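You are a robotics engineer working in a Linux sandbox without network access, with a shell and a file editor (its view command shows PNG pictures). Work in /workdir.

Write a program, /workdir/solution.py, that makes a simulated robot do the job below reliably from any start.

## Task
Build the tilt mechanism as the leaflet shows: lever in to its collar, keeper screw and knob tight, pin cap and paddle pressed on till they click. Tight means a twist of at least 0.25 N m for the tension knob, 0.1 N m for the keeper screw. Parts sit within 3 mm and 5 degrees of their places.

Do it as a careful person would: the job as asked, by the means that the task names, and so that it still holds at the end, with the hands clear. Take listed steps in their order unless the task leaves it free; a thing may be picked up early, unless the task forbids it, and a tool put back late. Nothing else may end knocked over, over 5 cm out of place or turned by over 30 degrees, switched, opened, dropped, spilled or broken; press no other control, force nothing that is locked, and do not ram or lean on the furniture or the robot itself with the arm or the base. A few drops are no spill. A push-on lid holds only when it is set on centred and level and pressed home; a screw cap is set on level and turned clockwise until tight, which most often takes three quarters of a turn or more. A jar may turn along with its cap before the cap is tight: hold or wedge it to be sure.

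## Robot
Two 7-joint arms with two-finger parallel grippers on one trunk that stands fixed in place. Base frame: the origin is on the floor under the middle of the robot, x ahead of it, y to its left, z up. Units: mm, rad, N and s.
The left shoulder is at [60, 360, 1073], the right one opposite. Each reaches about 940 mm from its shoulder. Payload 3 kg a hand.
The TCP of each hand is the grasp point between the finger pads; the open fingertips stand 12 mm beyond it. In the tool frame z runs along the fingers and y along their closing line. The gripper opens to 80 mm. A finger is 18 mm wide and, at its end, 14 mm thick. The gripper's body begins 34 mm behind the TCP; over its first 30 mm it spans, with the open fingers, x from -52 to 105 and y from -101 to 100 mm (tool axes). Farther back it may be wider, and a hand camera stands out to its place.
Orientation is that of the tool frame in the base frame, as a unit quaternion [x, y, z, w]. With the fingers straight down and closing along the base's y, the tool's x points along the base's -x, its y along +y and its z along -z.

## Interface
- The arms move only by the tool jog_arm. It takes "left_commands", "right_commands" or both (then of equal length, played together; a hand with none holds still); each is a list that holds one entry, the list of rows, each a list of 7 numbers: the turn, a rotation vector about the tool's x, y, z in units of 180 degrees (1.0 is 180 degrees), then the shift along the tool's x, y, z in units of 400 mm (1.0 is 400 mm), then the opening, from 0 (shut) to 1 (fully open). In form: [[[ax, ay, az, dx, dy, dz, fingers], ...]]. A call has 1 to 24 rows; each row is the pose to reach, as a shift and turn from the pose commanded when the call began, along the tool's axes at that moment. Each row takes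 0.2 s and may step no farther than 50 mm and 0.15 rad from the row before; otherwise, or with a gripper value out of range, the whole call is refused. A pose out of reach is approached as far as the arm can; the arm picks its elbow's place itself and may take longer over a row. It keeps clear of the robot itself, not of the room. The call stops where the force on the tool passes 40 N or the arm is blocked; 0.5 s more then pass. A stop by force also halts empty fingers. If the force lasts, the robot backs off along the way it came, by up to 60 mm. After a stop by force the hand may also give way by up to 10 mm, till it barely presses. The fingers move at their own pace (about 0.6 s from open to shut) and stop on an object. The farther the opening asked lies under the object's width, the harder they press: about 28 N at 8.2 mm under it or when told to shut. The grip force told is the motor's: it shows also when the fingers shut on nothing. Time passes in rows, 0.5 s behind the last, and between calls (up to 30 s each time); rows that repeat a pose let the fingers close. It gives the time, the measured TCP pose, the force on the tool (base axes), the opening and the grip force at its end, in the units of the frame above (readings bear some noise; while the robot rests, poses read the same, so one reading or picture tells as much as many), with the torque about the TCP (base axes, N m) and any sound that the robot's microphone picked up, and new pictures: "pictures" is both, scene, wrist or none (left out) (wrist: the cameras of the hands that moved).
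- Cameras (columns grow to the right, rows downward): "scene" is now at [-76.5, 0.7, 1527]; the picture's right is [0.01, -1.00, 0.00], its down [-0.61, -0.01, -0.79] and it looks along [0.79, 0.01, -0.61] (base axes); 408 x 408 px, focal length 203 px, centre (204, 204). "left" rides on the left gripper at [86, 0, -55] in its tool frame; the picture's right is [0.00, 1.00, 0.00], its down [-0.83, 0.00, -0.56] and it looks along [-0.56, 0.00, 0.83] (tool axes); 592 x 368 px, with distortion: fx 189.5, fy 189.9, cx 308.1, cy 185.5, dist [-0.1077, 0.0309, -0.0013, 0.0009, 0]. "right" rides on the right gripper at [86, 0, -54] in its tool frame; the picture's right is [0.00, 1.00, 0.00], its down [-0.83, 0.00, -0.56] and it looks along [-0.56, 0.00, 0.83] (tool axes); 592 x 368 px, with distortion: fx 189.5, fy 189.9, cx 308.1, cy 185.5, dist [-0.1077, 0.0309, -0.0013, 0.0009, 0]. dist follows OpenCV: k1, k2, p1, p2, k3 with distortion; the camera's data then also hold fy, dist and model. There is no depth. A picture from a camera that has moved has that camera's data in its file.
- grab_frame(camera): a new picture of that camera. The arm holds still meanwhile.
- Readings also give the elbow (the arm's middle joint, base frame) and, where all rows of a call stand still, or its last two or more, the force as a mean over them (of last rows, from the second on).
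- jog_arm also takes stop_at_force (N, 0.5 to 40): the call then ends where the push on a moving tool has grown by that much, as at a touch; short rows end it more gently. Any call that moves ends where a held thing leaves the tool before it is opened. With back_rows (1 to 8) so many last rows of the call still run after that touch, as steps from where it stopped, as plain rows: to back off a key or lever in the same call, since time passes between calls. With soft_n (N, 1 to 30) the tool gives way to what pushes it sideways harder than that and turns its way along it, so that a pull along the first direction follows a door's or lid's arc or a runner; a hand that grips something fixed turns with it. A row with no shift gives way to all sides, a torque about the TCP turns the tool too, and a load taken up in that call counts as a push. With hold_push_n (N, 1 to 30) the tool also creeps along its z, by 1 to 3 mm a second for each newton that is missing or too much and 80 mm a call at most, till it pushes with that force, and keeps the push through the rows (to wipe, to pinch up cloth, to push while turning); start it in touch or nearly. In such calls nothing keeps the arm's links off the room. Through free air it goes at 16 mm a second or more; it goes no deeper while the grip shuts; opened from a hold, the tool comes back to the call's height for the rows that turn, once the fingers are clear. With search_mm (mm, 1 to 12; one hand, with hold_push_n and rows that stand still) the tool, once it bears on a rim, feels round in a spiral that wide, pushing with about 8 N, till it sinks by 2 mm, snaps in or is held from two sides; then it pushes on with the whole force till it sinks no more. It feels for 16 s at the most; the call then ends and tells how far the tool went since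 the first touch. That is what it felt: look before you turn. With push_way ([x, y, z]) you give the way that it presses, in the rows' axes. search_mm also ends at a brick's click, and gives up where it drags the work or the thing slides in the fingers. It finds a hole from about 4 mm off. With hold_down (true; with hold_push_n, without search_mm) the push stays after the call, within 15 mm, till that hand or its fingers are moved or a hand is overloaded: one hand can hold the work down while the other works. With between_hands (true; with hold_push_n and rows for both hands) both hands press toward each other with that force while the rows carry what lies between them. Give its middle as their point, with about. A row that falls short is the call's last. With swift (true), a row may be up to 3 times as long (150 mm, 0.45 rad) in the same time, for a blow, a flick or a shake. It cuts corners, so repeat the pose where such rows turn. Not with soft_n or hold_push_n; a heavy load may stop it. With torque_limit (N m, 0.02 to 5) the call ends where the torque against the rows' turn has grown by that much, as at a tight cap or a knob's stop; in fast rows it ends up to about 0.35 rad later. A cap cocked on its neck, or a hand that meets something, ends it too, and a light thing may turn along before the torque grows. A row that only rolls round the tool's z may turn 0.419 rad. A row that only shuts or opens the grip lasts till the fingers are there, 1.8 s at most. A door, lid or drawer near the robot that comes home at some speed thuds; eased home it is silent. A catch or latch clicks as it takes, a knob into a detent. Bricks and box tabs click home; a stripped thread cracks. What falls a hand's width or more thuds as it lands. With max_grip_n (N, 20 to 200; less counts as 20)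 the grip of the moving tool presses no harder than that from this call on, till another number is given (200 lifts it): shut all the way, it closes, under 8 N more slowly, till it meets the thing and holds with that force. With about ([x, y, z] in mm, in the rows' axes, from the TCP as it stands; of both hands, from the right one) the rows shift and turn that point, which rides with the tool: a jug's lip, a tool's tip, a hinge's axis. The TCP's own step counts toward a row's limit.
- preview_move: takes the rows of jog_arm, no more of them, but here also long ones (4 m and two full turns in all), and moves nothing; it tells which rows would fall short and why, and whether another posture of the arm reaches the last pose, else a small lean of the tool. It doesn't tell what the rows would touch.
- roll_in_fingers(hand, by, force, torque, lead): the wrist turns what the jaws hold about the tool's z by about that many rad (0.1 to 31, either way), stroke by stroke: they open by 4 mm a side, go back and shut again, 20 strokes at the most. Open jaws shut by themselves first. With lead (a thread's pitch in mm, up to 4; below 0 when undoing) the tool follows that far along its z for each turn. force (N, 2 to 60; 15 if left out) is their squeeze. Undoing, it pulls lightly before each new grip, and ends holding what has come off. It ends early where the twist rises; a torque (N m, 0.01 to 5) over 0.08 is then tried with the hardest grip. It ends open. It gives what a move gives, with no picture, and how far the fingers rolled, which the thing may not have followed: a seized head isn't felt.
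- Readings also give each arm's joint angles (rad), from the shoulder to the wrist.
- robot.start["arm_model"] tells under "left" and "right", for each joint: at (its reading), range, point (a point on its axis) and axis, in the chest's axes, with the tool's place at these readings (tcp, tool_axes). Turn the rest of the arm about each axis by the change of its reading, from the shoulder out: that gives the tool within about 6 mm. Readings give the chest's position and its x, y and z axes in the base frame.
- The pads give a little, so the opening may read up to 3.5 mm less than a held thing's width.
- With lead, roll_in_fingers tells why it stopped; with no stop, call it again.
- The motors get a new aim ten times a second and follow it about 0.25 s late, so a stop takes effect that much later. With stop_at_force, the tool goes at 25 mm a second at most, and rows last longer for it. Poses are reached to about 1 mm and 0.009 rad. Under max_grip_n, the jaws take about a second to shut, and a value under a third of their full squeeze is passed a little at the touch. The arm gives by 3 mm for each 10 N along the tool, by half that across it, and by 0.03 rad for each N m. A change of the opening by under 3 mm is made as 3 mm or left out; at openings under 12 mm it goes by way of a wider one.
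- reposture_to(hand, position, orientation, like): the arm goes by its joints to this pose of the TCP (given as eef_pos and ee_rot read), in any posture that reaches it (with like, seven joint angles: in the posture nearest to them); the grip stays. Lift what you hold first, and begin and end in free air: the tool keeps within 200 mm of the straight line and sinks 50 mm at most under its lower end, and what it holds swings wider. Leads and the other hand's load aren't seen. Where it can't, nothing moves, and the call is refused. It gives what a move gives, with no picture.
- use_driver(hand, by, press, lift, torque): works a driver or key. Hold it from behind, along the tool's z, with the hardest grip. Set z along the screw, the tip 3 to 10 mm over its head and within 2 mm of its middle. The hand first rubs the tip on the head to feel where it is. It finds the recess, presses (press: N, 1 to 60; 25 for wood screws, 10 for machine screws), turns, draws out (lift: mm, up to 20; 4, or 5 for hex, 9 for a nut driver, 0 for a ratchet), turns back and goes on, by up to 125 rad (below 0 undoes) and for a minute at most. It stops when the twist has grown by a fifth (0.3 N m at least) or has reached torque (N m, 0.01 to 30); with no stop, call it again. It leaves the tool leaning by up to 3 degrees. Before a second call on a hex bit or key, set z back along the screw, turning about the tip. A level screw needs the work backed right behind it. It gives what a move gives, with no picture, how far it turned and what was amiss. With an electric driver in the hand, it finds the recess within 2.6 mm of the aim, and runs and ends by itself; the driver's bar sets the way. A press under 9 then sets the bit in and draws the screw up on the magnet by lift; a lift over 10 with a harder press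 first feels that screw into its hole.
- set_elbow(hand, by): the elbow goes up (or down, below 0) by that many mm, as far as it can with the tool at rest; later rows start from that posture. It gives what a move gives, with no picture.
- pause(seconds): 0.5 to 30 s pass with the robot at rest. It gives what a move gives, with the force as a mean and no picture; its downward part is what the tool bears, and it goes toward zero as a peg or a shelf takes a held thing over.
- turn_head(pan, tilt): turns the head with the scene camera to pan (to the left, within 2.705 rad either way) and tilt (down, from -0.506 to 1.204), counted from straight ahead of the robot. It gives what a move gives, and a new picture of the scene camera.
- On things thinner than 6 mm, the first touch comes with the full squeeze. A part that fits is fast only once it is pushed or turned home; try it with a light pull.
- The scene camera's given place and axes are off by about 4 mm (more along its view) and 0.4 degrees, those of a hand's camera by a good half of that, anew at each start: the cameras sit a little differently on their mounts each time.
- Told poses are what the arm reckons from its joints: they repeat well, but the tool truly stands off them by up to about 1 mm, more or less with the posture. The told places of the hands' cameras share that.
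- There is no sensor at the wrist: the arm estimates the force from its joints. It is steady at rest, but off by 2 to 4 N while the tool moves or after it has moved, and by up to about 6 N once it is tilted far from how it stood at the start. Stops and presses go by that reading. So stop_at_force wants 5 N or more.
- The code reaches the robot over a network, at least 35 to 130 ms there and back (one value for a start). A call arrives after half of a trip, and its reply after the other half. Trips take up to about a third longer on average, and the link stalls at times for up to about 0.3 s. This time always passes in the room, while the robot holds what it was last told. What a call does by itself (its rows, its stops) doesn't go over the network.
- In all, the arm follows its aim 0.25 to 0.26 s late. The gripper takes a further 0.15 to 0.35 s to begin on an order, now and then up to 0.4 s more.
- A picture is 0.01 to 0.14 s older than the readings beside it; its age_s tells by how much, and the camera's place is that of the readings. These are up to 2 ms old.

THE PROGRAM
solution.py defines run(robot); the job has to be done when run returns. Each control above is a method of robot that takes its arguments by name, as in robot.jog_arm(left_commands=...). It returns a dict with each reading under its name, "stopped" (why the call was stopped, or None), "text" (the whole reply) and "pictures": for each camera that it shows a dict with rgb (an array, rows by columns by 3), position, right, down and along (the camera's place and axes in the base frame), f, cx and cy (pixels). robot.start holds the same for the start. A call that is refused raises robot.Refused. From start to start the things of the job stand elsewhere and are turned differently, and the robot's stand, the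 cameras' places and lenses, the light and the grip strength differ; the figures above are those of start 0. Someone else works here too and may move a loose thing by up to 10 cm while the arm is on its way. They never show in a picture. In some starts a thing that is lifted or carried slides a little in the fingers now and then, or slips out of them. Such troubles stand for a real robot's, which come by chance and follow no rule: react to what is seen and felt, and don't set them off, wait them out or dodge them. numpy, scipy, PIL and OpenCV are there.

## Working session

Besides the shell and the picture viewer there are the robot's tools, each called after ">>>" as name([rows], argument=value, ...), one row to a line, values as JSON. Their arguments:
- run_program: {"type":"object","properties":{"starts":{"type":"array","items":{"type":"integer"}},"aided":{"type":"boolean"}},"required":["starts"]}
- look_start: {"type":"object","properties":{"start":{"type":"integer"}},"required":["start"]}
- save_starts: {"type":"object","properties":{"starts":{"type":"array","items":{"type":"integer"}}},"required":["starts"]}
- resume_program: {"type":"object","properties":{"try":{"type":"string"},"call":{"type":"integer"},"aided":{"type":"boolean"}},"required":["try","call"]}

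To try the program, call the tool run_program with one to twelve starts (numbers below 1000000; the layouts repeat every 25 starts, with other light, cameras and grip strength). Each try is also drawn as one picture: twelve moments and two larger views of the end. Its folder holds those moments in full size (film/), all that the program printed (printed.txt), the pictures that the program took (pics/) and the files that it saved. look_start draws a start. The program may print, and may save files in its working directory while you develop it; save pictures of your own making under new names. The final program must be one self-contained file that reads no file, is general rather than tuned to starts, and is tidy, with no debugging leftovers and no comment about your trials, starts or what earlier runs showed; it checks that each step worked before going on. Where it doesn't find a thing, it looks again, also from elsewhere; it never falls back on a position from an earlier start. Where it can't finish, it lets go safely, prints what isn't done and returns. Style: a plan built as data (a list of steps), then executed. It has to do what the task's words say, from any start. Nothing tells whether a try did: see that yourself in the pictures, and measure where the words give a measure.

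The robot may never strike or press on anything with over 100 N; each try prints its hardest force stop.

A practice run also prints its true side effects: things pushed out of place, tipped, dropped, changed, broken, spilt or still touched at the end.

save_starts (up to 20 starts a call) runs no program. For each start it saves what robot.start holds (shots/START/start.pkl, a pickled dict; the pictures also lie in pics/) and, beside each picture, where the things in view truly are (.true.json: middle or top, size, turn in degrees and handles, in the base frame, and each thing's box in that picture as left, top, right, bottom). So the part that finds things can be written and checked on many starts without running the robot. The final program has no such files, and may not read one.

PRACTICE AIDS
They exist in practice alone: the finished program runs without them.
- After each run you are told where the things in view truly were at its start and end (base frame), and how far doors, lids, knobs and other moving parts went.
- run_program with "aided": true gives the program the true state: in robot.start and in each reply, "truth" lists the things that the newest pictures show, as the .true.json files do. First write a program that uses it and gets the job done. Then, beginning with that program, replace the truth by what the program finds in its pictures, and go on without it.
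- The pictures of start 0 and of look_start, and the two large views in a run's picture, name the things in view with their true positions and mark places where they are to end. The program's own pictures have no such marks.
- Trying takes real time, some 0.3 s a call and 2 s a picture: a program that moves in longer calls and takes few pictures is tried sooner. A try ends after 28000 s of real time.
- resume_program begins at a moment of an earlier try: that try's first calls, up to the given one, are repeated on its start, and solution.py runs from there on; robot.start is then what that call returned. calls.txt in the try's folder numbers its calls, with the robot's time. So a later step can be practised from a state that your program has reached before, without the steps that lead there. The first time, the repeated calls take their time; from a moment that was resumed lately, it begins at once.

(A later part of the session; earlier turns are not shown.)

```bash
cd /workdir; cat src/g_moves.py
```

```text
# ---------------------------------------------------------------- choosing grips, picking up and setting down

@dataclass(eq=False)
class Place:
    """Where a part is taken or let go."""
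    pose: np.ndarray
    shifts: np.ndarray  # from that pose to where the part comes from, in the base frame
    play: float  # how much wider than the part the fingers stand
    leans: tuple = (0,)  # how far the part may lean when it is let go, as shares of the angle at which it would fall over
    scoops: list = field(default_factory=list)  # further grips for the part as it lies here
    rated: dict = field(default_factory=dict)


@dataclass
class Move:
    cost: float
    hand: Hand
    name: str
    grip: Grip
    source: np.ndarray  # the part's pose, turned as the grip wants it
    target: Place


def on_floor(pose):
    return Place(pose, np.outer((0, 20, 50), Z), 12)


def in_seat(bench, name):
    seat, way = bench.seat(name), np.array(PARTS[name].way, float)
    return Place(seat, np.linspace(way[-1], way[0], 3) @ seat[:3, :3].T, 8)


def slid(tool, step):
    """The tool moved by as much of the step as lets the open fingers slide past what is between them."""
    return shift(step - tool[:3, 1] * (tool[:3, 1] @ step)) @ tool


def leaning(name, pose, grip, share):
    """The part tipped so that the hand stands more upright, by a share of the angle at which it would fall over."""
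    corners, middle = apply(pose, SHAPES[name].corners), apply(pose, SHAPES[name].middle)
    side, feet = unit((pose @ grip.pose)[:3, 2] * (1, 1, 0) + 1e-6 * X), corners[corners[:, 2] < corners[:, 2].min() + 1]
    edge = feet[(feet @ side).argmax()]
    degrees = share * np.clip(np.degrees(np.arctan2((edge - middle) @ side, middle[2] - edge[2])), 0, 56)
    return grounded(name, about(pose, edge, turn(np.cross(Z, side), degrees)), edge[2] + 0.22 * degrees)


def access(bench, hand, name, grip, place, cloud):
    """The cost of having a part in the grip at the place, and its pose there with the best of its turns."""
    if (hand, grip) not in place.rated:
        turned = [place.pose @ spin for spin in PARTS[name].turns]
        for share in place.leans:
            poses = [leaning(name, pose, grip, share) if share else pose for pose in turned]
            ways = [[slid(pose @ grip.pose, step) for step in place.shifts] for pose in poses]
            ways = [[way[0], way[0] @ shift(0, 0, -40), *way[1:]] for way in ways]
            slant = [grip.rough * 2 * (1 + way[0][2, 2] + 2 * abs(way[0][2, 1])) for way in ways]
            best, cost = bench.rate(hand, ways, grip.width + min(place.play, grip.play), cloud, slant)
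            place.rated[hand, grip] = cost + 4 * share, None if best is None else poses[best]
            if best is not None:
                break
    return place.rated[hand, grip]


def from_above(name, grip, place):
    """Whether the hand would come anywhere near from above."""
    return ((place.pose[2, :3] @ PARTS[name].turns[:, :3, :3]) @ grip.pose[:3, 2]).min() < 0.8 * place.leans[-1] - 0.2


def transfer(bench, hands, name, source, target, rough, cloud):
    """The cheapest move of a part from one place to another, or None."""
    best, same_side_up = None, (source.pose[2, :3] @ PARTS[name].turns[:, :3, :3] @ target.pose[2, :3]).max() > 0.8
    for grip, hand in itertools.product(sorted(PARTS[name].grips + source.scoops * int(same_side_up), key=lambda g: g.cost), hands):
        if best and best.cost < grip.cost + 1.5:
            break
        if grip.hand not in (None, hand.name):
            continue
        if grip.rough and not (rough and from_above(name, grip, source) and from_above(name, grip, target)):
            continue
        cost = grip.cost
        for place in sorted((source, target), key=lambda p: -len(p.rated)):
            cost += access(bench, hand, name, grip, place, cloud)[0] if cost < np.inf else 0
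        if cost < (best.cost if best else np.inf):
            best = Move(cost, hand, name, grip, source.rated[hand, grip][1], target)
    return best


def scoops(bench, name, cloud):
    """Rough grips on a small part from whichever side has room; it may turn as the fingers close."""
    pose, shape, hand, found = bench.poses[name], SHAPES[name], bench.left, []
    corners, cloud = apply(pose, shape.corners), cloud[norm(cloud - pose[:3, 3]) < 330]
    centre = (corners.min(0) + corners.max(0)) / 2
    for yaw, pitch, x in itertools.product(range(0, 360, 15), (0, -15, 15, -30, 30, -45), (0, 4, -4, 7, -7)):
        tool = turn(Z, yaw) @ turn(Y, pitch) @ DOWN
        across = (corners - centre) @ tool[:3, 1]
        width = np.ptp(across)
        tool = shift(centre) @ tool @ shift(x, (across.min() + across.max()) / 2, -9.6)
        rise = max(1 - bench.headroom(hand.shape(width + 8), tool), 0)
        tool = shift(0, 0, rise) @ tool
        room = min(gap(hand.shape(width + 8), shift(0, 0, up) @ tool, cloud) for up in (0, 20))
        if rise < 0.15 * np.ptp(corners[:, 2]) and room > 1 and hand.shape(width + 8).distance(apply(inv(tool), corners)).min() > 1:
            cost = 2 + abs(pitch) / 15 + abs(x) / 4 + 2 * width / shape.size.min() + 4 / (room + 1)
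            found.append(Grip(inv(pose) @ tool, width, cost, True, width - shape.size.min() / 2, 8 + 4 * (room > 4)))
    return sorted(found, key=lambda grip: grip.cost)[:80]


def free_spots(bench, name):
    """Spots that are free and away from the work; roomy, near ones on the side of the part's hand come first."""
    spots = apply(bench.board, list(itertools.product(range(-150, 61, 10), range(-550, 551, 10), [0])))
    spots[:, 2] = floor(bench.board, spots)
    radius = np.ptp(apply(resting(name, *PARTS[name].rests[0]), SHAPES[name].corners), axis=0)[:2].min() / 2
    room = np.minimum(cKDTree(bench.points(name)[:, :2]).query(spots[:, :2])[0], np.abs(beyond(bench.board, spots)) + 15) - radius
    across = np.maximum(-bench.hand_for(name).side * spots[:, 1] + spots[:, 0] - 760, 0)
    merit = np.minimum(room, 70) - 0.08 * norm(spots - bench.middle(name)) - 0.5 * across
    merit[(room < 24) | (norm(spots - (bench.board @ WORK)[:3, 3]) < 190 + radius)] = -np.inf
    for _ in range(6):
        if merit.max() > -np.inf:
            spot = spots[merit.argmax()]
            merit[norm(spots - spot) < 60] = -np.inf
            yield spot


def free_poses(bench, name, spot, rests):
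    """The poses in which a part can lie at the spot."""
    shape, cloud = SHAPES[name], bench.points(name)
    for rest in rests:
        for yaw in range(0, 1 if PARTS[name].spin < 180 and abs(rest[0]) == 90 else 360, 30):
            pose = shift(spot) @ turn(Z, yaw) @ resting(name, *rest)
            if gap(shape, pose, cloud) > 15 and np.ptp(floor(bench.board, apply(pose, shape.corners), -4)) == 0:
                yield pose


def routes(bench, name, source, onward, poses, cloud):
    """Yields the cheapest first move of the routes that stop over at one, two, three of the poses; None where there is none."""
    own, stations, goals, rough = bench.hand_for(name), [on_floor(pose) for pose in poses], [(onward, 0)], False
    while True:
        reached = {}
        for station, (goal, rest) in itertools.product(stations, goals):
            move = station not in reached and transfer(bench, [own], name, station, goal or station, rough, cloud)
            if move:
                reached[station] = move.cost + rest
        goals = [(replace(station, leans=(0, 0.5, 0.8), rated={}), rest) for station, rest in sorted(reached.items(), key=lambda r: r[1])]
        moves = ((transfer(bench, [own, own.other], name, source, goal, True, cloud), rest) for goal, rest in goals)
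        moves = itertools.islice((replace(move, cost=move.cost + rest) for move, rest in moves if move), 6)
        yield min(moves, key=lambda move: move.cost, default=None)
        stations, rough = [station for station in stations if station not in reached], True


def stopover(bench, name, onward, cloud):
    """The first of the fewest moves after which a part's own hand can take it to the onward place; or None."""
    source = replace(on_floor(bench.poses[name]), scoops=scoops(bench, name, cloud) if name in PEBBLES else [])
    for place, hands, rough in [(source, bench.hands, True)] + [(onward, [bench.hand_for(name)], False)] * bool(onward):
        if not transfer(bench, hands, name, place, place, rough, cloud):
            return None
    proper, others = ([routes(bench, name, source, onward, free_poses(bench, name, spot, rests), cloud) for spot in free_spots(bench, name)]
                      for rests in (PARTS[name].rests[:1], PARTS[name].rests))
    return next(filter(None, map(next, proper + others[:3] * 3)), None)


def pick(bench, move):
    """Looks once more from right above, takes the part and lifts it."""
    hand, name, grip = move.hand, move.name, move.grip
    bench.park(hand.other)
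    bench.travel(hand, slid(move.source @ grip.pose, 50 * Z), grip.width + grip.play)
    found = Evidence([hand.look()], bench.board, bench.things(name)).refit(name, move.source)
    if found.support < 0.1:
        hand.barred.append(move.source @ grip.pose)
        bench.vain[name].append(bench.middle(name))
        raise Trouble(f"the {name} is no longer where it was")
    bench.poses[name], tool = found.pose, found.pose @ grip.pose
    bench.homes.setdefault(name, found.pose)
    hand.feel(slid(tool, 40 * Z), slid(tool, 8 * Z), step=5)
    hand.feel(tool)
    arrived = norm(hand.pose[:3, 3] - tool[:3, 3]) < 2.5
    if arrived:
        hand.fingers(grip.squeeze)
    if not (arrived and hand.bears(grip)):
        hand.barred.append(tool)
        hand.fingers(grip.width + grip.play)
        hand.feel(slid(hand.aim, 50 * Z), force=12, step=5)
        raise Trouble(f"the {hand.name} hand did not get hold of the {name}")
    x, _, z = (inv(tool) @ hand.pose)[:3, 3]
    hand.held, hand.move, hand.grip = name, replace(move, source=found.pose), replace(grip, pose=grip.pose @ shift(x, 0, z))
    del bench.poses[name]
    hand.line(shift(0, 0, 25) @ hand.aim, step=6)
    if not hand.bears(grip):
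        raise Trouble(f"the {name} did not stay in the {hand.name} hand")


def approach(bench, hand, place):
    """Carries the load to where its way into the place begins; returns the turn that it has there."""
    cost, pose = access(bench, hand, hand.held, hand.move.grip, replace(place, rated={}), bench.cloud(hand))
    if cost == np.inf:
        raise Trouble(f"there is no room to place the {hand.held}")
    bench.travel(hand, shift(place.shifts[-1]) @ pose @ hand.grip.pose)
    return inv(place.pose) @ pose


def let_go(hand):
    hand.fingers(hand.grip.width + min(hand.grip.play, 8))
    hand.held = hand.grip = None
    hand.feel(hand.aim @ shift(0, 0, -45), force=12, step=5)


def set_down(bench, hand, place):
    name = hand.held
    spin = approach(bench, hand, replace(place, shifts=place.shifts[:2]))
    check_load(bench, hand, hand.look())
    hand.feel(shift(0, 0, -4) @ place.pose @ spin @ hand.grip.pose, force=10 if name == "plate" else 5)
    bench.poses[name] = place.pose
    let_go(hand)


def movable(bench, *but):
    return [name for name in ("stop", "housing", "cap", "spring", "sleeve", "knob", "keeper", "screw", "paddle")
            if name in bench.poses and name not in but]


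def direct_move(bench, name, target, hands, gone=()):
    """The move that takes a part straight to the target if the things named in gone were away, or None."""
    return transfer(bench, hands, name, on_floor(bench.poses[name]), replace(target, rated={}), False, bench.points(name, *gone))


def next_move(bench, name, target, hands, gone=()):
    """The move that takes a part to the target, else one that brings it to a better place first; or None."""
    loose = bench.points(name, "plate", "board", *bench.mounted, *gone)
    if target and min(gap(SHAPES[name], shift(step) @ target.pose, loose) for step in target.shifts) < 2:
        return None
    direct = target and direct_move(bench, name, target, hands, gone)
    leans = PARTS[name].rests[0] == UPRIGHT and 6 < angle(bench.poses[name][:3, 2], Z) < 45
    if direct and not leans and direct.hand.failures(direct.source @ direct.grip.pose) < 2:
        return direct
    return stopover(bench, name, target and replace(target, rated={}), bench.points(name, *gone)) or direct


def in_the_way(bench, name, target, hands, waiting, planner):
    """The part without which, and without the nearer ones, the planner finds a move; or None."""
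    ends = [bench.middle(name)] + ([target.pose[:3, 3]] if target else [])
    others = sorted(movable(bench, name, *waiting), key=lambda other: norm(bench.middle(other) - ends).min())[:4]
    if planner is next_move and "gas lift" in set(bench.poses) - {name, *waiting}:  # last, as it may roll outside its cradle
        others.append("gas lift")
    return next((other for i, other in enumerate(others) if planner(bench, name, target, hands, others[:i + 1])), None)


def fetch(bench, name, target=None, waiting=()):
    """Takes a part in a grip that suits the target or, without one, some free place; returns the move.

    Where no grip does, the part or its neighbours are moved first.
    """
    for _ in range(6):
        locate(bench, name)
        hands = bench.hands if name == "plate" else [bench.hand_for(name)]
        move, blocker = next_move(bench, name, target, hands), None
        if not move or (target and move.grip.cost >= AWKWARD):
            blocker = in_the_way(bench, name, target, hands, waiting, direct_move if move else next_move)
        if blocker and (not move or next_move(bench, blocker, None, ())):
            set_aside(bench, blocker, (name, *waiting))
            continue
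        if not move:
            break
        pick(bench, move)
        if not target or move.target.pose is target.pose:
            return move
        set_down(bench, move.hand, move.target)
    bench.vain[name].append(bench.middle(name))
    raise Trouble(f"there is no way to take the {name}")


def set_aside(bench, name, waiting=()):
    move = fetch(bench, name, waiting=waiting)
    set_down(bench, move.hand, move.target)
```

```bash
cd /workdir; cat src/b_parts.py; sed -n 1,123p src/b_models.py
```

```text
# ---------------------------------------------------------------- the parts: how they look, lie, are held and go in

@dataclass(eq=False)
class Grip:
    pose: np.ndarray  # the tool in the part's frame
    width: float
    cost: float = 0
    rough: bool = False  # good only for moving the part to a better place
    doubt: float = 0  # how much narrower than width the part may turn out between the fingers
    play: float = 12  # how much wider the fingers stand as they come down
    squeeze: float = 0  # the opening asked to hold the part
    hand: str = None  # the only hand that may use it


@dataclass
class Part:
    hand: str
    paints: list  # colours, each with the range of z that has it
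    rests: list  # how it may lie: the slope of its z and its spin about it; the proper way comes first
    spin: float  # it is the same when turned about its z by this much
    grips: list
    way: list = ()  # the shifts from its seat through which it goes in
    home: float = 3  # how far short of the way's last point it may stop
    plain: float = 0.3  # the least share of its edges that shows when it is in its seat
    cradle: np.ndarray = None  # where the board keeps it
    pace: float = 2  # its step into the seat, in mm a row
    push: float = 9  # the force at which it counts as held up on its way in
    stray: tuple = (X, Y)  # the ways in which it may be off when it is held up, the likelier one first
    give: float = 0  # how much farther short it may stop after each try to the side

    @cached_property
    def turns(self):
        return np.array([turn(Z, degrees) for degrees in np.arange(0, 360, self.spin)])


def grips(z, width, pitches, spins=(0,), at=(0, 0), x=0, back=0, cost=0, **kind):
    """Grips across a part at the height z, the first pitch and spin being the best. Pitch 0 is from its top."""
    return [Grip(shift(*at, z) @ turn(Z, spin) @ turn(Y, pitch) @ DOWN @ shift(x, 0, -back), width,
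                 cost + 0.7 * i + 0.1 * j, **kind) for i, pitch in enumerate(pitches) for j, spin in enumerate(spins)]


def any_way(name, closing, width, centres, backs=(9,), xs=(0,)):
    """Rough grips from all round a closing line; of each kind of value the first is the best."""
    hand, cloud = gripper_shape(width + 7), SHAPES[name].cloud
    found = [Grip(shift(centre) @ swing(Y, sign * unit(closing)) @ turn(Y, pitch) @ DOWN @ shift(x, 0, -back), width, AWKWARD + i + j + k, True, 2, 7)
             for (i, centre), (j, back), (k, x) in itertools.product(*map(enumerate, (centres, backs, xs)))
             for sign in (1, -1)[:1 + (PARTS[name].spin == 360)] for pitch in range(0, 360, 15)]
    return [grip for grip in found if hand.distance(apply(inv(grip.pose), cloud)).min() > 1]


def along(*heights):
    return np.outer(heights, Z)


def straight(start, end=0):
    return [(0, 0, start), (0, 0, end)]


def lowest(name, pose):
    return apply(pose, SHAPES[name].corners)[:, 2].min()


def grounded(name, pose, height):
    return shift(0, 0, height - lowest(name, pose)) @ pose


def resting(name, slope, spin):
    """The pose of a part that lies on a floor at the origin."""
    pose = turn(Y, 90 - slope) @ turn(Z, spin)
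    return grounded(name, shift(-apply(pose, SHAPES[name].middle)) @ pose, 0)


DRIVER = "screwdriver"
PEBBLES = ("stop", "cap", "washer", "knob", "keeper", "screw")  # small and solid enough to be taken from any side
AWKWARD = 7  # grips of this cost are the last resort
UPRIGHT, LYING, INVERTED, SIDES = (90, 0), (0, 0), (-90, 0), [(0, 90), (0, -90), (0, 180)]
DARK, GREY = [("dark", 0, 999)], [("grey", 0, 999)]
SOFT = {"squeeze": 18.8, "doubt": 2}
TUMBLED = (45, -45, 60, -60, 90, -90, 135, -135)

# In the order in which they are looked for: what is easy to tell comes first.
PARTS = {
    "plate": Part("left", [("dark", 19, 21)], [UPRIGHT], 360,
                  grips(55, 66, (0, -12, 12, -24, 24), (0, 180), at=(-5, 0))),
    "gas lift": Part("right", [("grey", 0, 85), ("dark", 85, 200)], [LYING], 7.5,
                     grips(128, 49, (90, -90)) + grips(137, 49, (90, -90), cost=1.5), straight(36), 8, stray=(2 * X, 2 * Y), cradle=frame(-Y, (-78, -140, 28))),
    "housing": Part("left", DARK, [UPRIGHT, *SIDES, INVERTED, (-49, 0), (-38, 180)], 360,
                    grips(66, 39, (0,), (90, 270, 75, 105, 255, 285), at=(SOCKET, 0))
                    + grips(68, 39, (-15, -28, 15), (90, 270), at=(SOCKET, 0), cost=1)
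                    + grips(68, 39, (0, -15, -28), (45, 135, 225, 315, 0, 180), at=(SOCKET, 0), cost=2, rough=True)
                    + grips(69, 39, TUMBLED[:4], (90, 270), at=(SOCKET, 0), cost=4), straight(68), plain=0.17, stray=(1.3 * Y, 0.6 * Y)),
    DRIVER: Part("right", [("red", 104, 126), ("dark", 126, 192)], [(4, 0)], 7.5,
                 grips(149, 33, (-107, -100), back=8, hand="right") + grips(149, 33, (-105, -98), back=11, cost=3, play=7, hand="right")
                 + grips(180, 33, (60, 50), back=8, hand="left") + grips(180, 33, (-60, -50), (180,), back=8, hand="left")),
    "paddle": Part("right", DARK, [LYING, (0, 90)], 180,
                   grips(12, 15, (90, 75), (0, 5, -5, 7, -7), back=9)
                   + grips(55, 42.6, (90, -90, 75, -75), back=8, cost=2, rough=True), straight(30), 12, 0.2),
    "lever": Part("right", DARK, [(-2, 0)], 7.5, grips(118, 7.6, (90, 75), back=6.5) + grips(118, 7.6, (90, -90), back=9.5, cost=2),
                  straight(86), 2, 0.4, stray=(2.8 * X, 1.6 * Y), cradle=frame(-Y, (-139, -80, 14))),
    "pin": Part("left", GREY, [(3, 0)], 15, grips(85, 15.8, (-50, -60, -70), x=-5.7, back=8.7)
                + grips(50, 7.8, (-90, 90), back=8, cost=2, rough=True), straight(90), 4, 0.35, stray=(2 * X, 1.4 * Y), cradle=frame(Y, (-134, 275.3, 14))),
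    "washer": Part("left", GREY, [UPRIGHT], 15, grips(11, 34.2, (0,)) + grips(13.4, 34.2, (0,), cost=2), straight(24), 6,
                   cradle=shift(-5, 325, 7)),
    "stop": Part("left", [("red", 0, 99)], [UPRIGHT, LYING], 7.5,
                 grips(15, 22, (0,), **SOFT) + grips(16.3, 22, (-15, -28, 15), cost=1, rough=True, **SOFT)
                 + grips(7, 22, (60, -60, 90), back=7, cost=3, rough=True, **SOFT), straight(50), 8),
    "cap": Part("right", [("orange", 0, 99)], [UPRIGHT, LYING, INVERTED], 15,
                grips(17, 16.8, (-28,)) + grips(16.5, 16.8, (0, -15, 15), cost=1, rough=True)
                + grips(11, 16.8, (-75, -60), back=9, cost=3) + grips(9, 16.8, (60, 90), back=9, cost=4, rough=True)
                + grips(-0.3, 16.8, (152, -152, 160, -160), cost=4, rough=True), straight(22), 6, 0.36),
    "keeper": Part("right", GREY, [UPRIGHT, *SIDES, INVERTED, (56, 0), (-54, 0)], 360,
                   grips(38, 25.3, (-10, -20, -30), (-90,), at=(-13.5, 0)) + grips(38, 25.3, (10, 20), (90,), at=(-13.5, 0), cost=2)
                   + grips(36, 15.2, (0, -20, 20), (0, 180), at=(-13.5, 0), cost=2, rough=True)
                   + grips(33, 25.3, (-60, 60, -90, 90), (-90, 90), at=(-13.5, 0), back=9, cost=4, rough=True),
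                   [(0, 1.5, 26), (0, 1.5, 9), (0, 0, 6), (0, 0, 0)], 2.6, 0.4, pace=1.2, stray=(1.5 * Y, 0.8 * X)),
    "sleeve": Part("left", GREY, [UPRIGHT, LYING], 15,
                   grips(36, 46, (0, -15, -28, 15)) + grips(26, 46, TUMBLED, back=6, cost=3), straight(64), 8),
    "spring": Part("left", GREY, [UPRIGHT, LYING], 15,
                   grips(36, 34, (0, -15, -28, 15)) + grips(28, 34, TUMBLED, back=4, cost=3), straight(64), 2.5),
    "knob": Part("left", DARK, [UPRIGHT, LYING, INVERTED], 15,
                 grips(32, 52.5, (0,), doubt=2) + grips(34, 52.5, (-15, -28, 15), cost=1, rough=True, doubt=2)
                 + grips(28, 52.5, TUMBLED, back=7, cost=3, rough=True, doubt=2), straight(20, 10), 2.5, 0.13),
    "screw": Part("right", [("speck", 0, 99)], [(14, 0), INVERTED], 15,
                  grips(13.4, 9.6, (76,), x=5.5, back=8.3)
                  + [grip for x in (0, 5, -5) for grip in grips(5, 4.7, (155, 180, 205), x=x, back=6.5, cost=2 + abs(x), rough=True)],
                  [(0.3, 0, 17), (0.3, 0, 10), (0, 0, 7)], 1, pace=0.8, push=6, stray=(0.8 * Y, 0.8 * X), give=0.2),
}

# For parts that have fallen awkwardly: the closing line, the width, and where the pads may lie.
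ASIDE = (0, 5, -5)
for part_name, *pinch in [
        ("gas lift", Y, 49, along(124, 108, 140), (2, 8)),
        ("housing", Y, 57.6, [(-30, 0, 30), (-30, 0, 14), (-30, 0, 42), (-55, 0, 30), (-6, 0, 30)], (2, 10)),
        ("housing", X, 39, [(SOCKET, 0, 68)], (4, 9)),
        ("housing", Z, 50.7, [(-4, 0, 25.3), (-4, 18, 25.3), (-4, -18, 25.3)], (4,)),
        (DRIVER, Y, 33, along(149, 175, 125), (8, 3)),
        ("paddle", Y, 15, along(12)),
        ("paddle", Y, 42.6, along(55)),
        ("paddle", X, 15.4, along(55, 68, 12), (2, 10)),
        ("lever", Y, 7.6, along(118, 95, 145, 60, 170, 35), (9.5,), ASIDE),
        ("pin", Y, 7.8, along(60, 40, 20), (9.5,), ASIDE),
        ("pin", Y, 15.8, along(85), (9,), ASIDE),
        ("stop", Y, 22, along(7, 11), (9,), ASIDE),
        ("cap", Y, 16.8, along(9, 13, 4), (9,), ASIDE),
        ("keeper", Y, 15.2, [(-13.5, 0, 30)], (4, 10), ASIDE),
        ("keeper", X, 25.3, [(-13.5, 0, 33)], (9,), ASIDE),
        ("sleeve", Y, 46, along(26, 10), (4, 9)),
        ("spring", Y, 34, along(28, 11), (4, 9)),
        ("knob", Y, 52.5, along(28, 14), (4, 9)),
        ("screw", Y, 9.6, along(13.4), (9.6,), ASIDE)]:
    PARTS[part_name].grips += any_way(part_name, *pinch)


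def plate_shape():
    """x runs toward the stud, y to the side of the pin's head, z up from the foot."""
    s = Shape(4).box((-125, 125), (-88, 88), (0, 18)).box((-112.5, 112.5), (-58.4, 45.1), (18, 20.8), edges=False)
    half = [(83.7, 45.1), (83.7, 80.3), (112.5, 80.3), (112.5, -80.3), (83.7, -80.3), (83.7, -58.4)]
    s.loop([(x, y, 20.5) for x, y in half + [(-x, y) for x, y in half[::-1]]])
    for side in (1, -1):
        s.prism([(-98.2, 20.5), (39.7, 20.5), (39.7, 32), (21.7, 65), (-62.5, 65), (-98.2, 28)],
                *sorted((30.2 * side, 33 * side)), axes=(0, 2, 1))
        for y in (30.2 * side, 33 * side):
            s.ring((PIVOT[0], y, PIVOT[1]), Y, 4.6).ring((LEVER_HOLE[0], y, LEVER_HOLE[1]), Y, 4.3)
        s.ring((98.4, 67.2 * side, 23), Z, 6.6).ring((-98.4, 67.2 * side, 23), Z, 6.6)
    s.rod(20.5, 31.3, 3.1, at=(PEG, 0)).rod(20.5, 82, 3.8, at=(STUD, 0))
    for y in ((-57.6, -54.2), (-36.8, -33.3)):
        s.box((-87.3, -63.4), y, (55.7, 58))
    return s.box((-87.3, -63.4), (-57.6, -33.3), (20.5, 55.7)).ring((*SCREW_HOLE, 55.7), Z, 2.7)


def housing_shape():
    s = Shape(3).box((-75, 8.4), (-28.8, 28.8), (0, 50.7)).box((8.4, 74.8), (-24.4, 24.4), (0, 3.6))
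    s.rod(50.7, 77.2, 19.5, at=(SOCKET, 0)).ring((SOCKET, 0, 77.2), Z, 15.2).ring((51.2, 0, 5.5), Z, 10.3)
    for y in (-28.8, 28.8):
        s.ring((-9.4, y, 22.3), Y, 4.3).ring((-61.5, y, 31), Y, 4.3)
    return s


def keeper_shape():
    s = Shape(2).box((-26.2, -0.9), (-7.6, 7.6), (18, 40.3)).box((-0.9, 25.9), (-7.6, 7.6), (18, 20.5))
    s.box((-26.2, -18.5), (-7.6, 7.6), (0, 18)).box((-9.2, -0.9), (-7.6, 7.6), (0, 18))
    return s.ring((15.9, 0, 20.5), Z, 3)


def paddle_shape():
    outline = [(-9, 24), (9, 24), (21.3, 41), (21.3, 70.5), (15, 77), (-15, 77), (-21.3, 70.5), (-21.3, 41)]
    return Shape(3).prism(outline, -7.7, 7.7, axes=(1, 2, 0)).rod(0, 24, 7.5)


def gripper_shape(opening):
    """In the tool's frame; all but the fingers is drawn a little too large."""
    s = Shape().prism([(-21, -32), (21, -32), (34, -72), (34, -122), (-34, -122), (-34, -72)], -106, 106, (0, 2, 1), False)
    for side in (1, -1):
        y = lambda d: side * (opening / 2 + d)
        s.box((-9.2, 9.2), sorted((y(0), y(14))), (-5, 12.4), False)
        s.prism([(y(8), -5), (y(14), -5), (y(26), -24), (y(26), -34), (y(10), -34)], -10.5, 10.5, (1, 2, 0), False)
    s.box((-55, -25), (-27, 27), (-86, -34), False).box((20, 78), (-83, -20), (-150, -103), False)
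    s.prism([(73, -56), (93, -42), (117, -66), (100, -86), (30, -104), (30, -83)], -22, 22, (0, 2, 1), False)
    return s.rod(-290, -100, 50, edges=False)


def board_shape():
    """The parts board with its cradles and its label; z is 0 on its top."""
    s = Shape(10).loop([(-175, -450, 0), (175, -450, 0), (175, 450, 0), (-175, 450, 0)])
    for x, half, places, top in ((-134, 10, (295, 340), 15), (-139, 10, (-110, -270), 15),
                                 (-78, 21, (-155,), 30), (-78, 31, (-248, -316), 30)):
        for y in places:
            s.box((x - half, x + half), (y - 6, y + 6), (0, top), False)
    s.box((-155, -125), (-405, -375), (0, 16), False).rod(0, 7, 10, at=(-5, 325), edges=False)
    return s.box((-174, -154), (314, 444), (-2, -1), False)


def surroundings_shape():
    """The room that the leaflet and the cloth take up behind the board."""
    s = Shape().prism([(190, -9), (400, -9), (400, 300), (365, 300)], -340, 340, (0, 2, 1), False)
    return s.box((60, 300), (480, 700), (-9, 80), False)


def pad_marks(opening):
    """The edges between the dark pads and the fingers, as the hand's own camera sees them."""
    s = Shape(1.5)
    for side in (1, -1):
        inner, outer = side * (opening / 2 + 2), side * (opening / 2 + 9)
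        s.line((9.6, inner, 8), (9.6, outer, 8)).line((9.6, outer, 7), (9.6, outer, -4.8))
        s.line((8.6, outer, -5.85), (-8.6, outer, -5.85)).line((-9.6, outer - side, -5.85), (-9.6, inner + side, -5.85))
    return s


# Places on the plate and in the housing.
PEG, STUD, SOCKET = -20.3, 65.4, -35.5
PIVOT, LEVER_HOLE, SCREW_HOLE = (5.8, 43), (-46.2, 52), (-75.3, -45.5)

# Round parts have their z along their axis and their origin at the end that goes in first.
SHAPES = {
    "board": board_shape(),
    "surroundings": surroundings_shape(),
    "plate": plate_shape(),
    "stop": Shape(2).rod(0, 14, 11).ring((0, 0, 14), Z, 4.3),
    "housing": housing_shape(),
    "pin": Shape(2).turned((0, 2.3), (4, 3.9), (78, 3.9), (78, 7.9), (91.5, 7.9)),
    "cap": Shape(1.5).turned((0, 8.4), (15.2, 8.4), (16.7, 7)),
    "spring": Shape(2.5).rod(0, 39.2, 17).ring((0, 0, 39.2), Z, 13.1),
    "sleeve": Shape(3).rod(0, 37, 23).ring((0, 0, 37), Z, 18.5),
    "washer": Shape(2).rod(0, 4.8, 17.1).ring((0, 0, 4.8), Z, 5.3),
    "knob": Shape(3).turned((0, 16), (4, 16), (4, 24.3), (9, 26.7), (37, 26.7), (42, 24.3)),
    "lever": Shape(3).turned((0, 2.4), (5, 3.8), (74, 3.8), (74, 8.7), (77.3, 8.7), (77.3, 3.8), (220, 3.8)),
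    "keeper": keeper_shape(),
    "screw": Shape(1).turned((0, 2.35), (11.7, 2.35), (11.7, 4.8), (14.5, 4.8), (15.6, 3.7)),
    "paddle": paddle_shape(),
    "gas lift": Shape(4).turned((0, 12), (25, 13.9), (85, 13.9), (85, 24.4), (200, 24.4)),
    "screwdriver": Shape(3).turned((0, 1.2), (4, 2.3), (103.5, 2.3), (103.5, 10.3), (107.5, 12.7), (126.5, 12.5), (152, 16),
                                   (195.5, 16.8), (204, 10)).ring((0, 0, 126.5), Z, 12.6).ring((0, 0, 191.5), Z, 16.8),
}

SHAPES["screwdriver"].corners[:, 0] *= 0.8  # its handle is flatter than it is wide

SEATS = {
    "stop": shift(PEG, 0, 21),
    "housing": shift(14.8, 0, 21),
    "pin": frame(Y, (PIVOT[0], -45, PIVOT[1])),
    "cap": frame(-Y, (PIVOT[0], -33.3, PIVOT[1])),
    "spring": shift(STUD, 0, 25),
    "sleeve": shift(STUD, 0, 25),
    "washer": shift(STUD, 0, 65),
    "knob": shift(STUD, 0, 70),
    "lever": frame(-Y, (LEVER_HOLE[0], 41, LEVER_HOLE[1])),
    "keeper": shift(SCREW_HOLE[0] + 15.9, SCREW_HOLE[1], 37.7) @ turn(Z, 180),
    "screw": shift(*SCREW_HOLE, 46.5),
    "paddle": frame(-Y, (LEVER_HOLE[0], -157.3, LEVER_HOLE[1])),
    "gas lift": shift(14.8 + SOCKET, 0, 72),
}

BOARD, TABLE = 749.0, 740.0
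WORK = shift(-55, 55, 0) @ turn(Z, -10)  # here the plate has all its feet on the board, and both hands reach all round it
```

```bash
cd /workdir; cat dev/evconf.py; cat dev/mkconf.py; cat /tmp/q3.py; cat /tmp/q4.py; cat /tmp/q.py; cat dev/ls.py
```

```text
exec(open('/workdir/dev/ls.py').read()); exec(open('/tmp/tum.py').read())
part=int(sys.argv[1]); C=pickle.load(open('tmp/conf.pkl','rb')); seen=set(); cases=[]
for c in C:
    key=(c['run'],c['name'],tuple(c['truth']['centre']) if c['truth'] else tuple((c['centre']//25).astype(int)))
    if key in seen or c['name']=='screw' or c['name']=='screwdriver' and len(cases)%3: continue
    seen.add(key); cases.append(c)
out=[]
for c in cases[part::2]:
    n=c['name']; B=bench_at(c['run'],c['calls'][0]); B.poses.pop(n,None); B.mounted.pop(n,None); S=[L(c['run'],k) for k in c['calls'][:3]]
    E=Evidence(S,B.board,B.things()); rad=20+.6*SHAPES[n].size.max(); centre=c['centre']*(1,1,0)+BOARD*Z
    new=tumbled(E,n,centre,rad,5)
    old=E.search(n,centre,rad)[:6]; old=old+([f for f in E.improve(n,old)[:2] if all(f is not g for g in old)] if old[0].support>.08 else [])
    rows=[]
    for kind,fs in(('old',old),('new',new)):
        for f in fs:
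            cs=apply(f.pose,SHAPES[n].corners)
            rows.append(dict(kind=kind,pose=f.pose,sup=f.support,cover=float(cover(E,n,Rotation.from_matrix(f.pose[None,:3,:3]),apply(f.pose,SHAPES[n].middle)[None])[0]),under=(cs[:,2]-floor(B.board,cs,-2)).min(),ov=E.overlap(n,f.pose),cover0=getattr(f,'cover0',None),start=getattr(f,'start',None)))
    out.append((c,rows)); pickle.dump(out,open(f'tmp/conf_res{part}.pkl','wb'))
print(len(out))
"""collect the confirm() calls made after a part fell: tmp/conf.pkl"""
exec(open('/workdir/dev/ls.py').read())
out=[]
for f in sorted(glob.glob('runs/0[3-9]*/log.txt')):
    R=f.split('/')[1]; looks=[]; fallen=set(); name=None
    if not os.path.isdir(f'runs/{R}/shots') or int(R[:3])<33 or not os.path.exists(f'runs/{R}/start.pkl'): continue
    for l in open(f,errors='ignore'):
        m=re.search(r'PICK (gas lift|\w+) ',l)
        if m: name=m[1]
        if 'DROPPED' in l or 'held thing' in l or 'TROUBLE' in l: fallen.add(name)
        if ' LOOK ' in l: looks=looks+[int(l.split()[0])] if 'confirm' in l else []
        m=re.search(r'CONFIRM (gas lift|\w+) (\w+)',l)
        if m:
            n,cs,looks=m[1],looks,[]
            if len(cs)<2 or n=='plate': continue
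            try: S=[L(R,c) for c in cs]
            except Exception: continue
            fresh=[s for s in S if n in s.fresh]
            if not fresh:
                fresh=[s for s in (L(R,c) for c in [c for c in calls(R) if c>cs[-1]][:12]) if n in s.fresh][:1]
            A=sum(np.eye(3)-np.outer(s.camera[:3,2],s.camera[:3,2]) for s in S[:2]); b=sum((np.eye(3)-np.outer(s.camera[:3,2],s.camera[:3,2]))@s.camera[:3,3] for s in S[:2])
            centre=np.linalg.solve(A,b); t=fresh[-1].truth[n] if fresh else None
            near=t is not None and np.abs(np.array(t['centre'])-centre)[:2].max()<20+.6*SHAPES[n].size.max()
            e=re.search(r'err(\[[^]]*\])',l)
            if n in fallen or m[2]=='False' or t.get('tilt',0) not in(0,90) and n not in('screw','screwdriver'):
                out.append(dict(run=R,calls=cs,name=n,centre=centre,truth=t if near else None,ok=m[2]=='True',err=e and norm(np.array(eval(e[1])))))
pickle.dump(out,open('tmp/conf.pkl','wb'))
import collections
print(len(out),sorted(collections.Counter((c['name'],c['truth'] is not None,c['ok']) for c in out).items()))
exec(open('/workdir/dev/base.py').read())
D=sum([pickle.load(open(f'tmp/conf_res{p}.pkl','rb')) for p in (0,1)],[])
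def err(c,r):
    n=c['name']; t=c['truth']
    if not t: return 999,0
    e=apply(r['pose'],SHAPES[n].middle)-t['centre']
    if n=='screwdriver': e[2]+=5
    a=angle(r['pose'][:3,2],Z); tt=t.get('tilt',0)
    da=abs(a-tt) if n in('housing','keeper','knob') else min(abs(a-tt),abs(180-a-tt)) if n!='screwdriver' else 0
    return norm(e),da
good=lambda e:e[0]<5.5 and e[1]<16
k=0
for c,rows in D:
    if not c['truth']: continue
    old=max([r for r in rows if r['kind']=='old'],key=lambda r:r['sup']); new=[r for r in rows if r['kind']=='new']
    nb=max(new,key=lambda r:r['sup']+.5*r['cover'])
    if good(err(c,old)) and old['sup']>.21: k+=1; continue
    f=lambda r:'s%2d c%2d e%.0f/%.0f u%.0f o%.0f'%(100*r['sup'],100*r['cover'],*err(c,r),r['under'],r['ov'])
    g=[r for r in new if good(err(c,r))]
    print(c['run'][:3]+'/'+c['run'][9:],c['calls'][0],c['name'],len(c['calls']),'z%d t%d'%(c['truth']['centre'][2],c['truth'].get('tilt',0)),'| old',f(old),'| new',f(nb),'OK' if good(err(c,nb)) else '| had '+f(g[0]) if g else '')
print(k,'old good')
exec(open('/tmp/q3.py').read().split('k=0')[0])
D=[(c,r) for c,r in D if not (c['run'] in('038_start29','063_start108'))]
f=lambda c,r:r['kind']+' s%2d c%2d e%.0f/%.0f u%.0f o%.0f'%(100*r['sup'],100*r['cover'],*err(c,r),r['under'],r['ov'])
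def pickb(rows,lam,w,pen):
    def m(r):
        ok=r['under']>-3 and r['ov']<8 and min(r['under'],-r['ov'])<3.5
        return (r['sup']*(w if r['kind']=='new' else 1)+lam*r['cover'])*(1 if ok or r['kind']=='old' else pen)
    return max(rows,key=m),max(map(m,rows))
for lam in (0,.15,.3,.5,.8):
    print(lam,[ [sum(not good(err(c,pickb(rows,lam,w,pen)[0])) for c,rows in D if c['truth']) for pen in (.3,.7)] for w in (.7,.85,1)])
for c,rows in D:
    b,m=pickb(rows,.3,.85,.5)
    if c['truth'] and (not good(err(c,b)) or b['sup']<.23):
        g=[r for r in rows if good(err(c,r))]
        print(c['run'][:3]+'/'+c['run'][9:],c['calls'][0],c['name'],len(c['calls']),'z%d t%d'%(c['truth']['centre'][2],c['truth'].get('tilt',0)),f(c,b),'GOOD' if good(err(c,b)) else '| had '+f(c,max(g,key=lambda r:r['sup'])) if g else '')
print('negatives')
for c,rows in D:
    b,m=pickb(rows,.3,.85,.5)
    if not c['truth'] and (b['sup']>.15 or m>.35): print(c['run'][:3]+'/'+c['run'][9:],c['calls'][0],c['name'],len(c['calls']),c['ok'],f(c,b),apply(b['pose'],SHAPES[c['name']].middle).round())
print(sum(not c['truth'] for c,_ in D))
exec(open('dev/ls.py').read()); exec(open('/tmp/tum.py').read())
ims=[]
for R,cs,n,c in (('061_start105',(797,799,801),'paddle',(740,-280,760)),('061_start102',(292,294,297),'spring',(800,260,760)),('061_start20',(150,153,155),'pin',(627,420,760)),('061_start20',(150,168,170),'washer',(750,430,760))):
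    B=bench_at(R,cs[0]); S=[L(R,k) for k in cs]; E=Evidence(S,B.board,B.things())
    t=time.time(); print(n); fs=tumbled(E,n,np.array(c,float),50,8,True); print('cpu %.1f'%(time.time()-t))
    if fs: ims+=[overlay(s,[(SHAPES[n],fs[0].pose)],apply(fs[0].pose,SHAPES[n].middle),half=60,sc=3) for s in S]
save(ims,6,'/tmp/o.png')
"""exec(open('dev/ls.py').read()): L(run,call) -> Shot with .truth .state ; bench_at(run,call)"""
exec(open('/workdir/dev/base.py').read())
from PIL import Image
class FH:
    shapes={}; shape=Hand.shape
def L(run,call):
    d=pickle.load(open(f'/workdir/runs/{run}/shots/{call:04d}.pkl','rb'))
    hs=d['state']['hands'][d['hand']=='right']; h=FH(); h.name=d['hand']
    for k,v in hs.items(): setattr(h,k,v)
    pic=dict(d['pic']); pic['rgb']=cv2.imdecode(pic['rgb'],1)
    s=Shot(pic,h); s.truth,s.fresh,s.state,s.no=d['truth'],d['fresh'],d['state'],call
    return s
def calls(run): return [int(f[-8:-4]) for f in sorted(glob.glob(f'/workdir/runs/{run}/shots/*.pkl'))]
def bench_at(run,call=None,step=None):
    class Rb: start=pickle.load(open(f'/workdir/runs/{run}/start.pkl','rb'))
    B=Bench(Rb); s=L(run,call).state if call else pickle.load(open(f'/workdir/runs/{run}/state{step:02d}.pkl','rb'))
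    B.poses,B.mounted,B.missing,B.homes=s["poses"],s["mounted"],s.get("missing",{}),s.get("homes",{})
    for h,d in zip(B.hands,s['hands']):
        for k in('mount','wood','held','barred','aim','asked','lens','pose','joints','opening'): setattr(h,k,d[k])
        h.grip=d['grip'] and Grip(**d['grip'])
    return B
def TC(s,n): return np.array(s.truth[n]['centre'],float)
exec(open('/workdir/dev/offshot.py').read().split('def overlay')[1].join(['def overlay','']))
_bench_at=bench_at
def bench_at(*a,**k):
    B=_bench_at(*a,**k)
    for n,p in B.poses.items(): B.poses[n]=rigid(p[:3,:3],p[:3,3])
    for n,p in B.mounted.items(): B.mounted[n]=rigid(p[:3,:3],p[:3,3])
    return B
```

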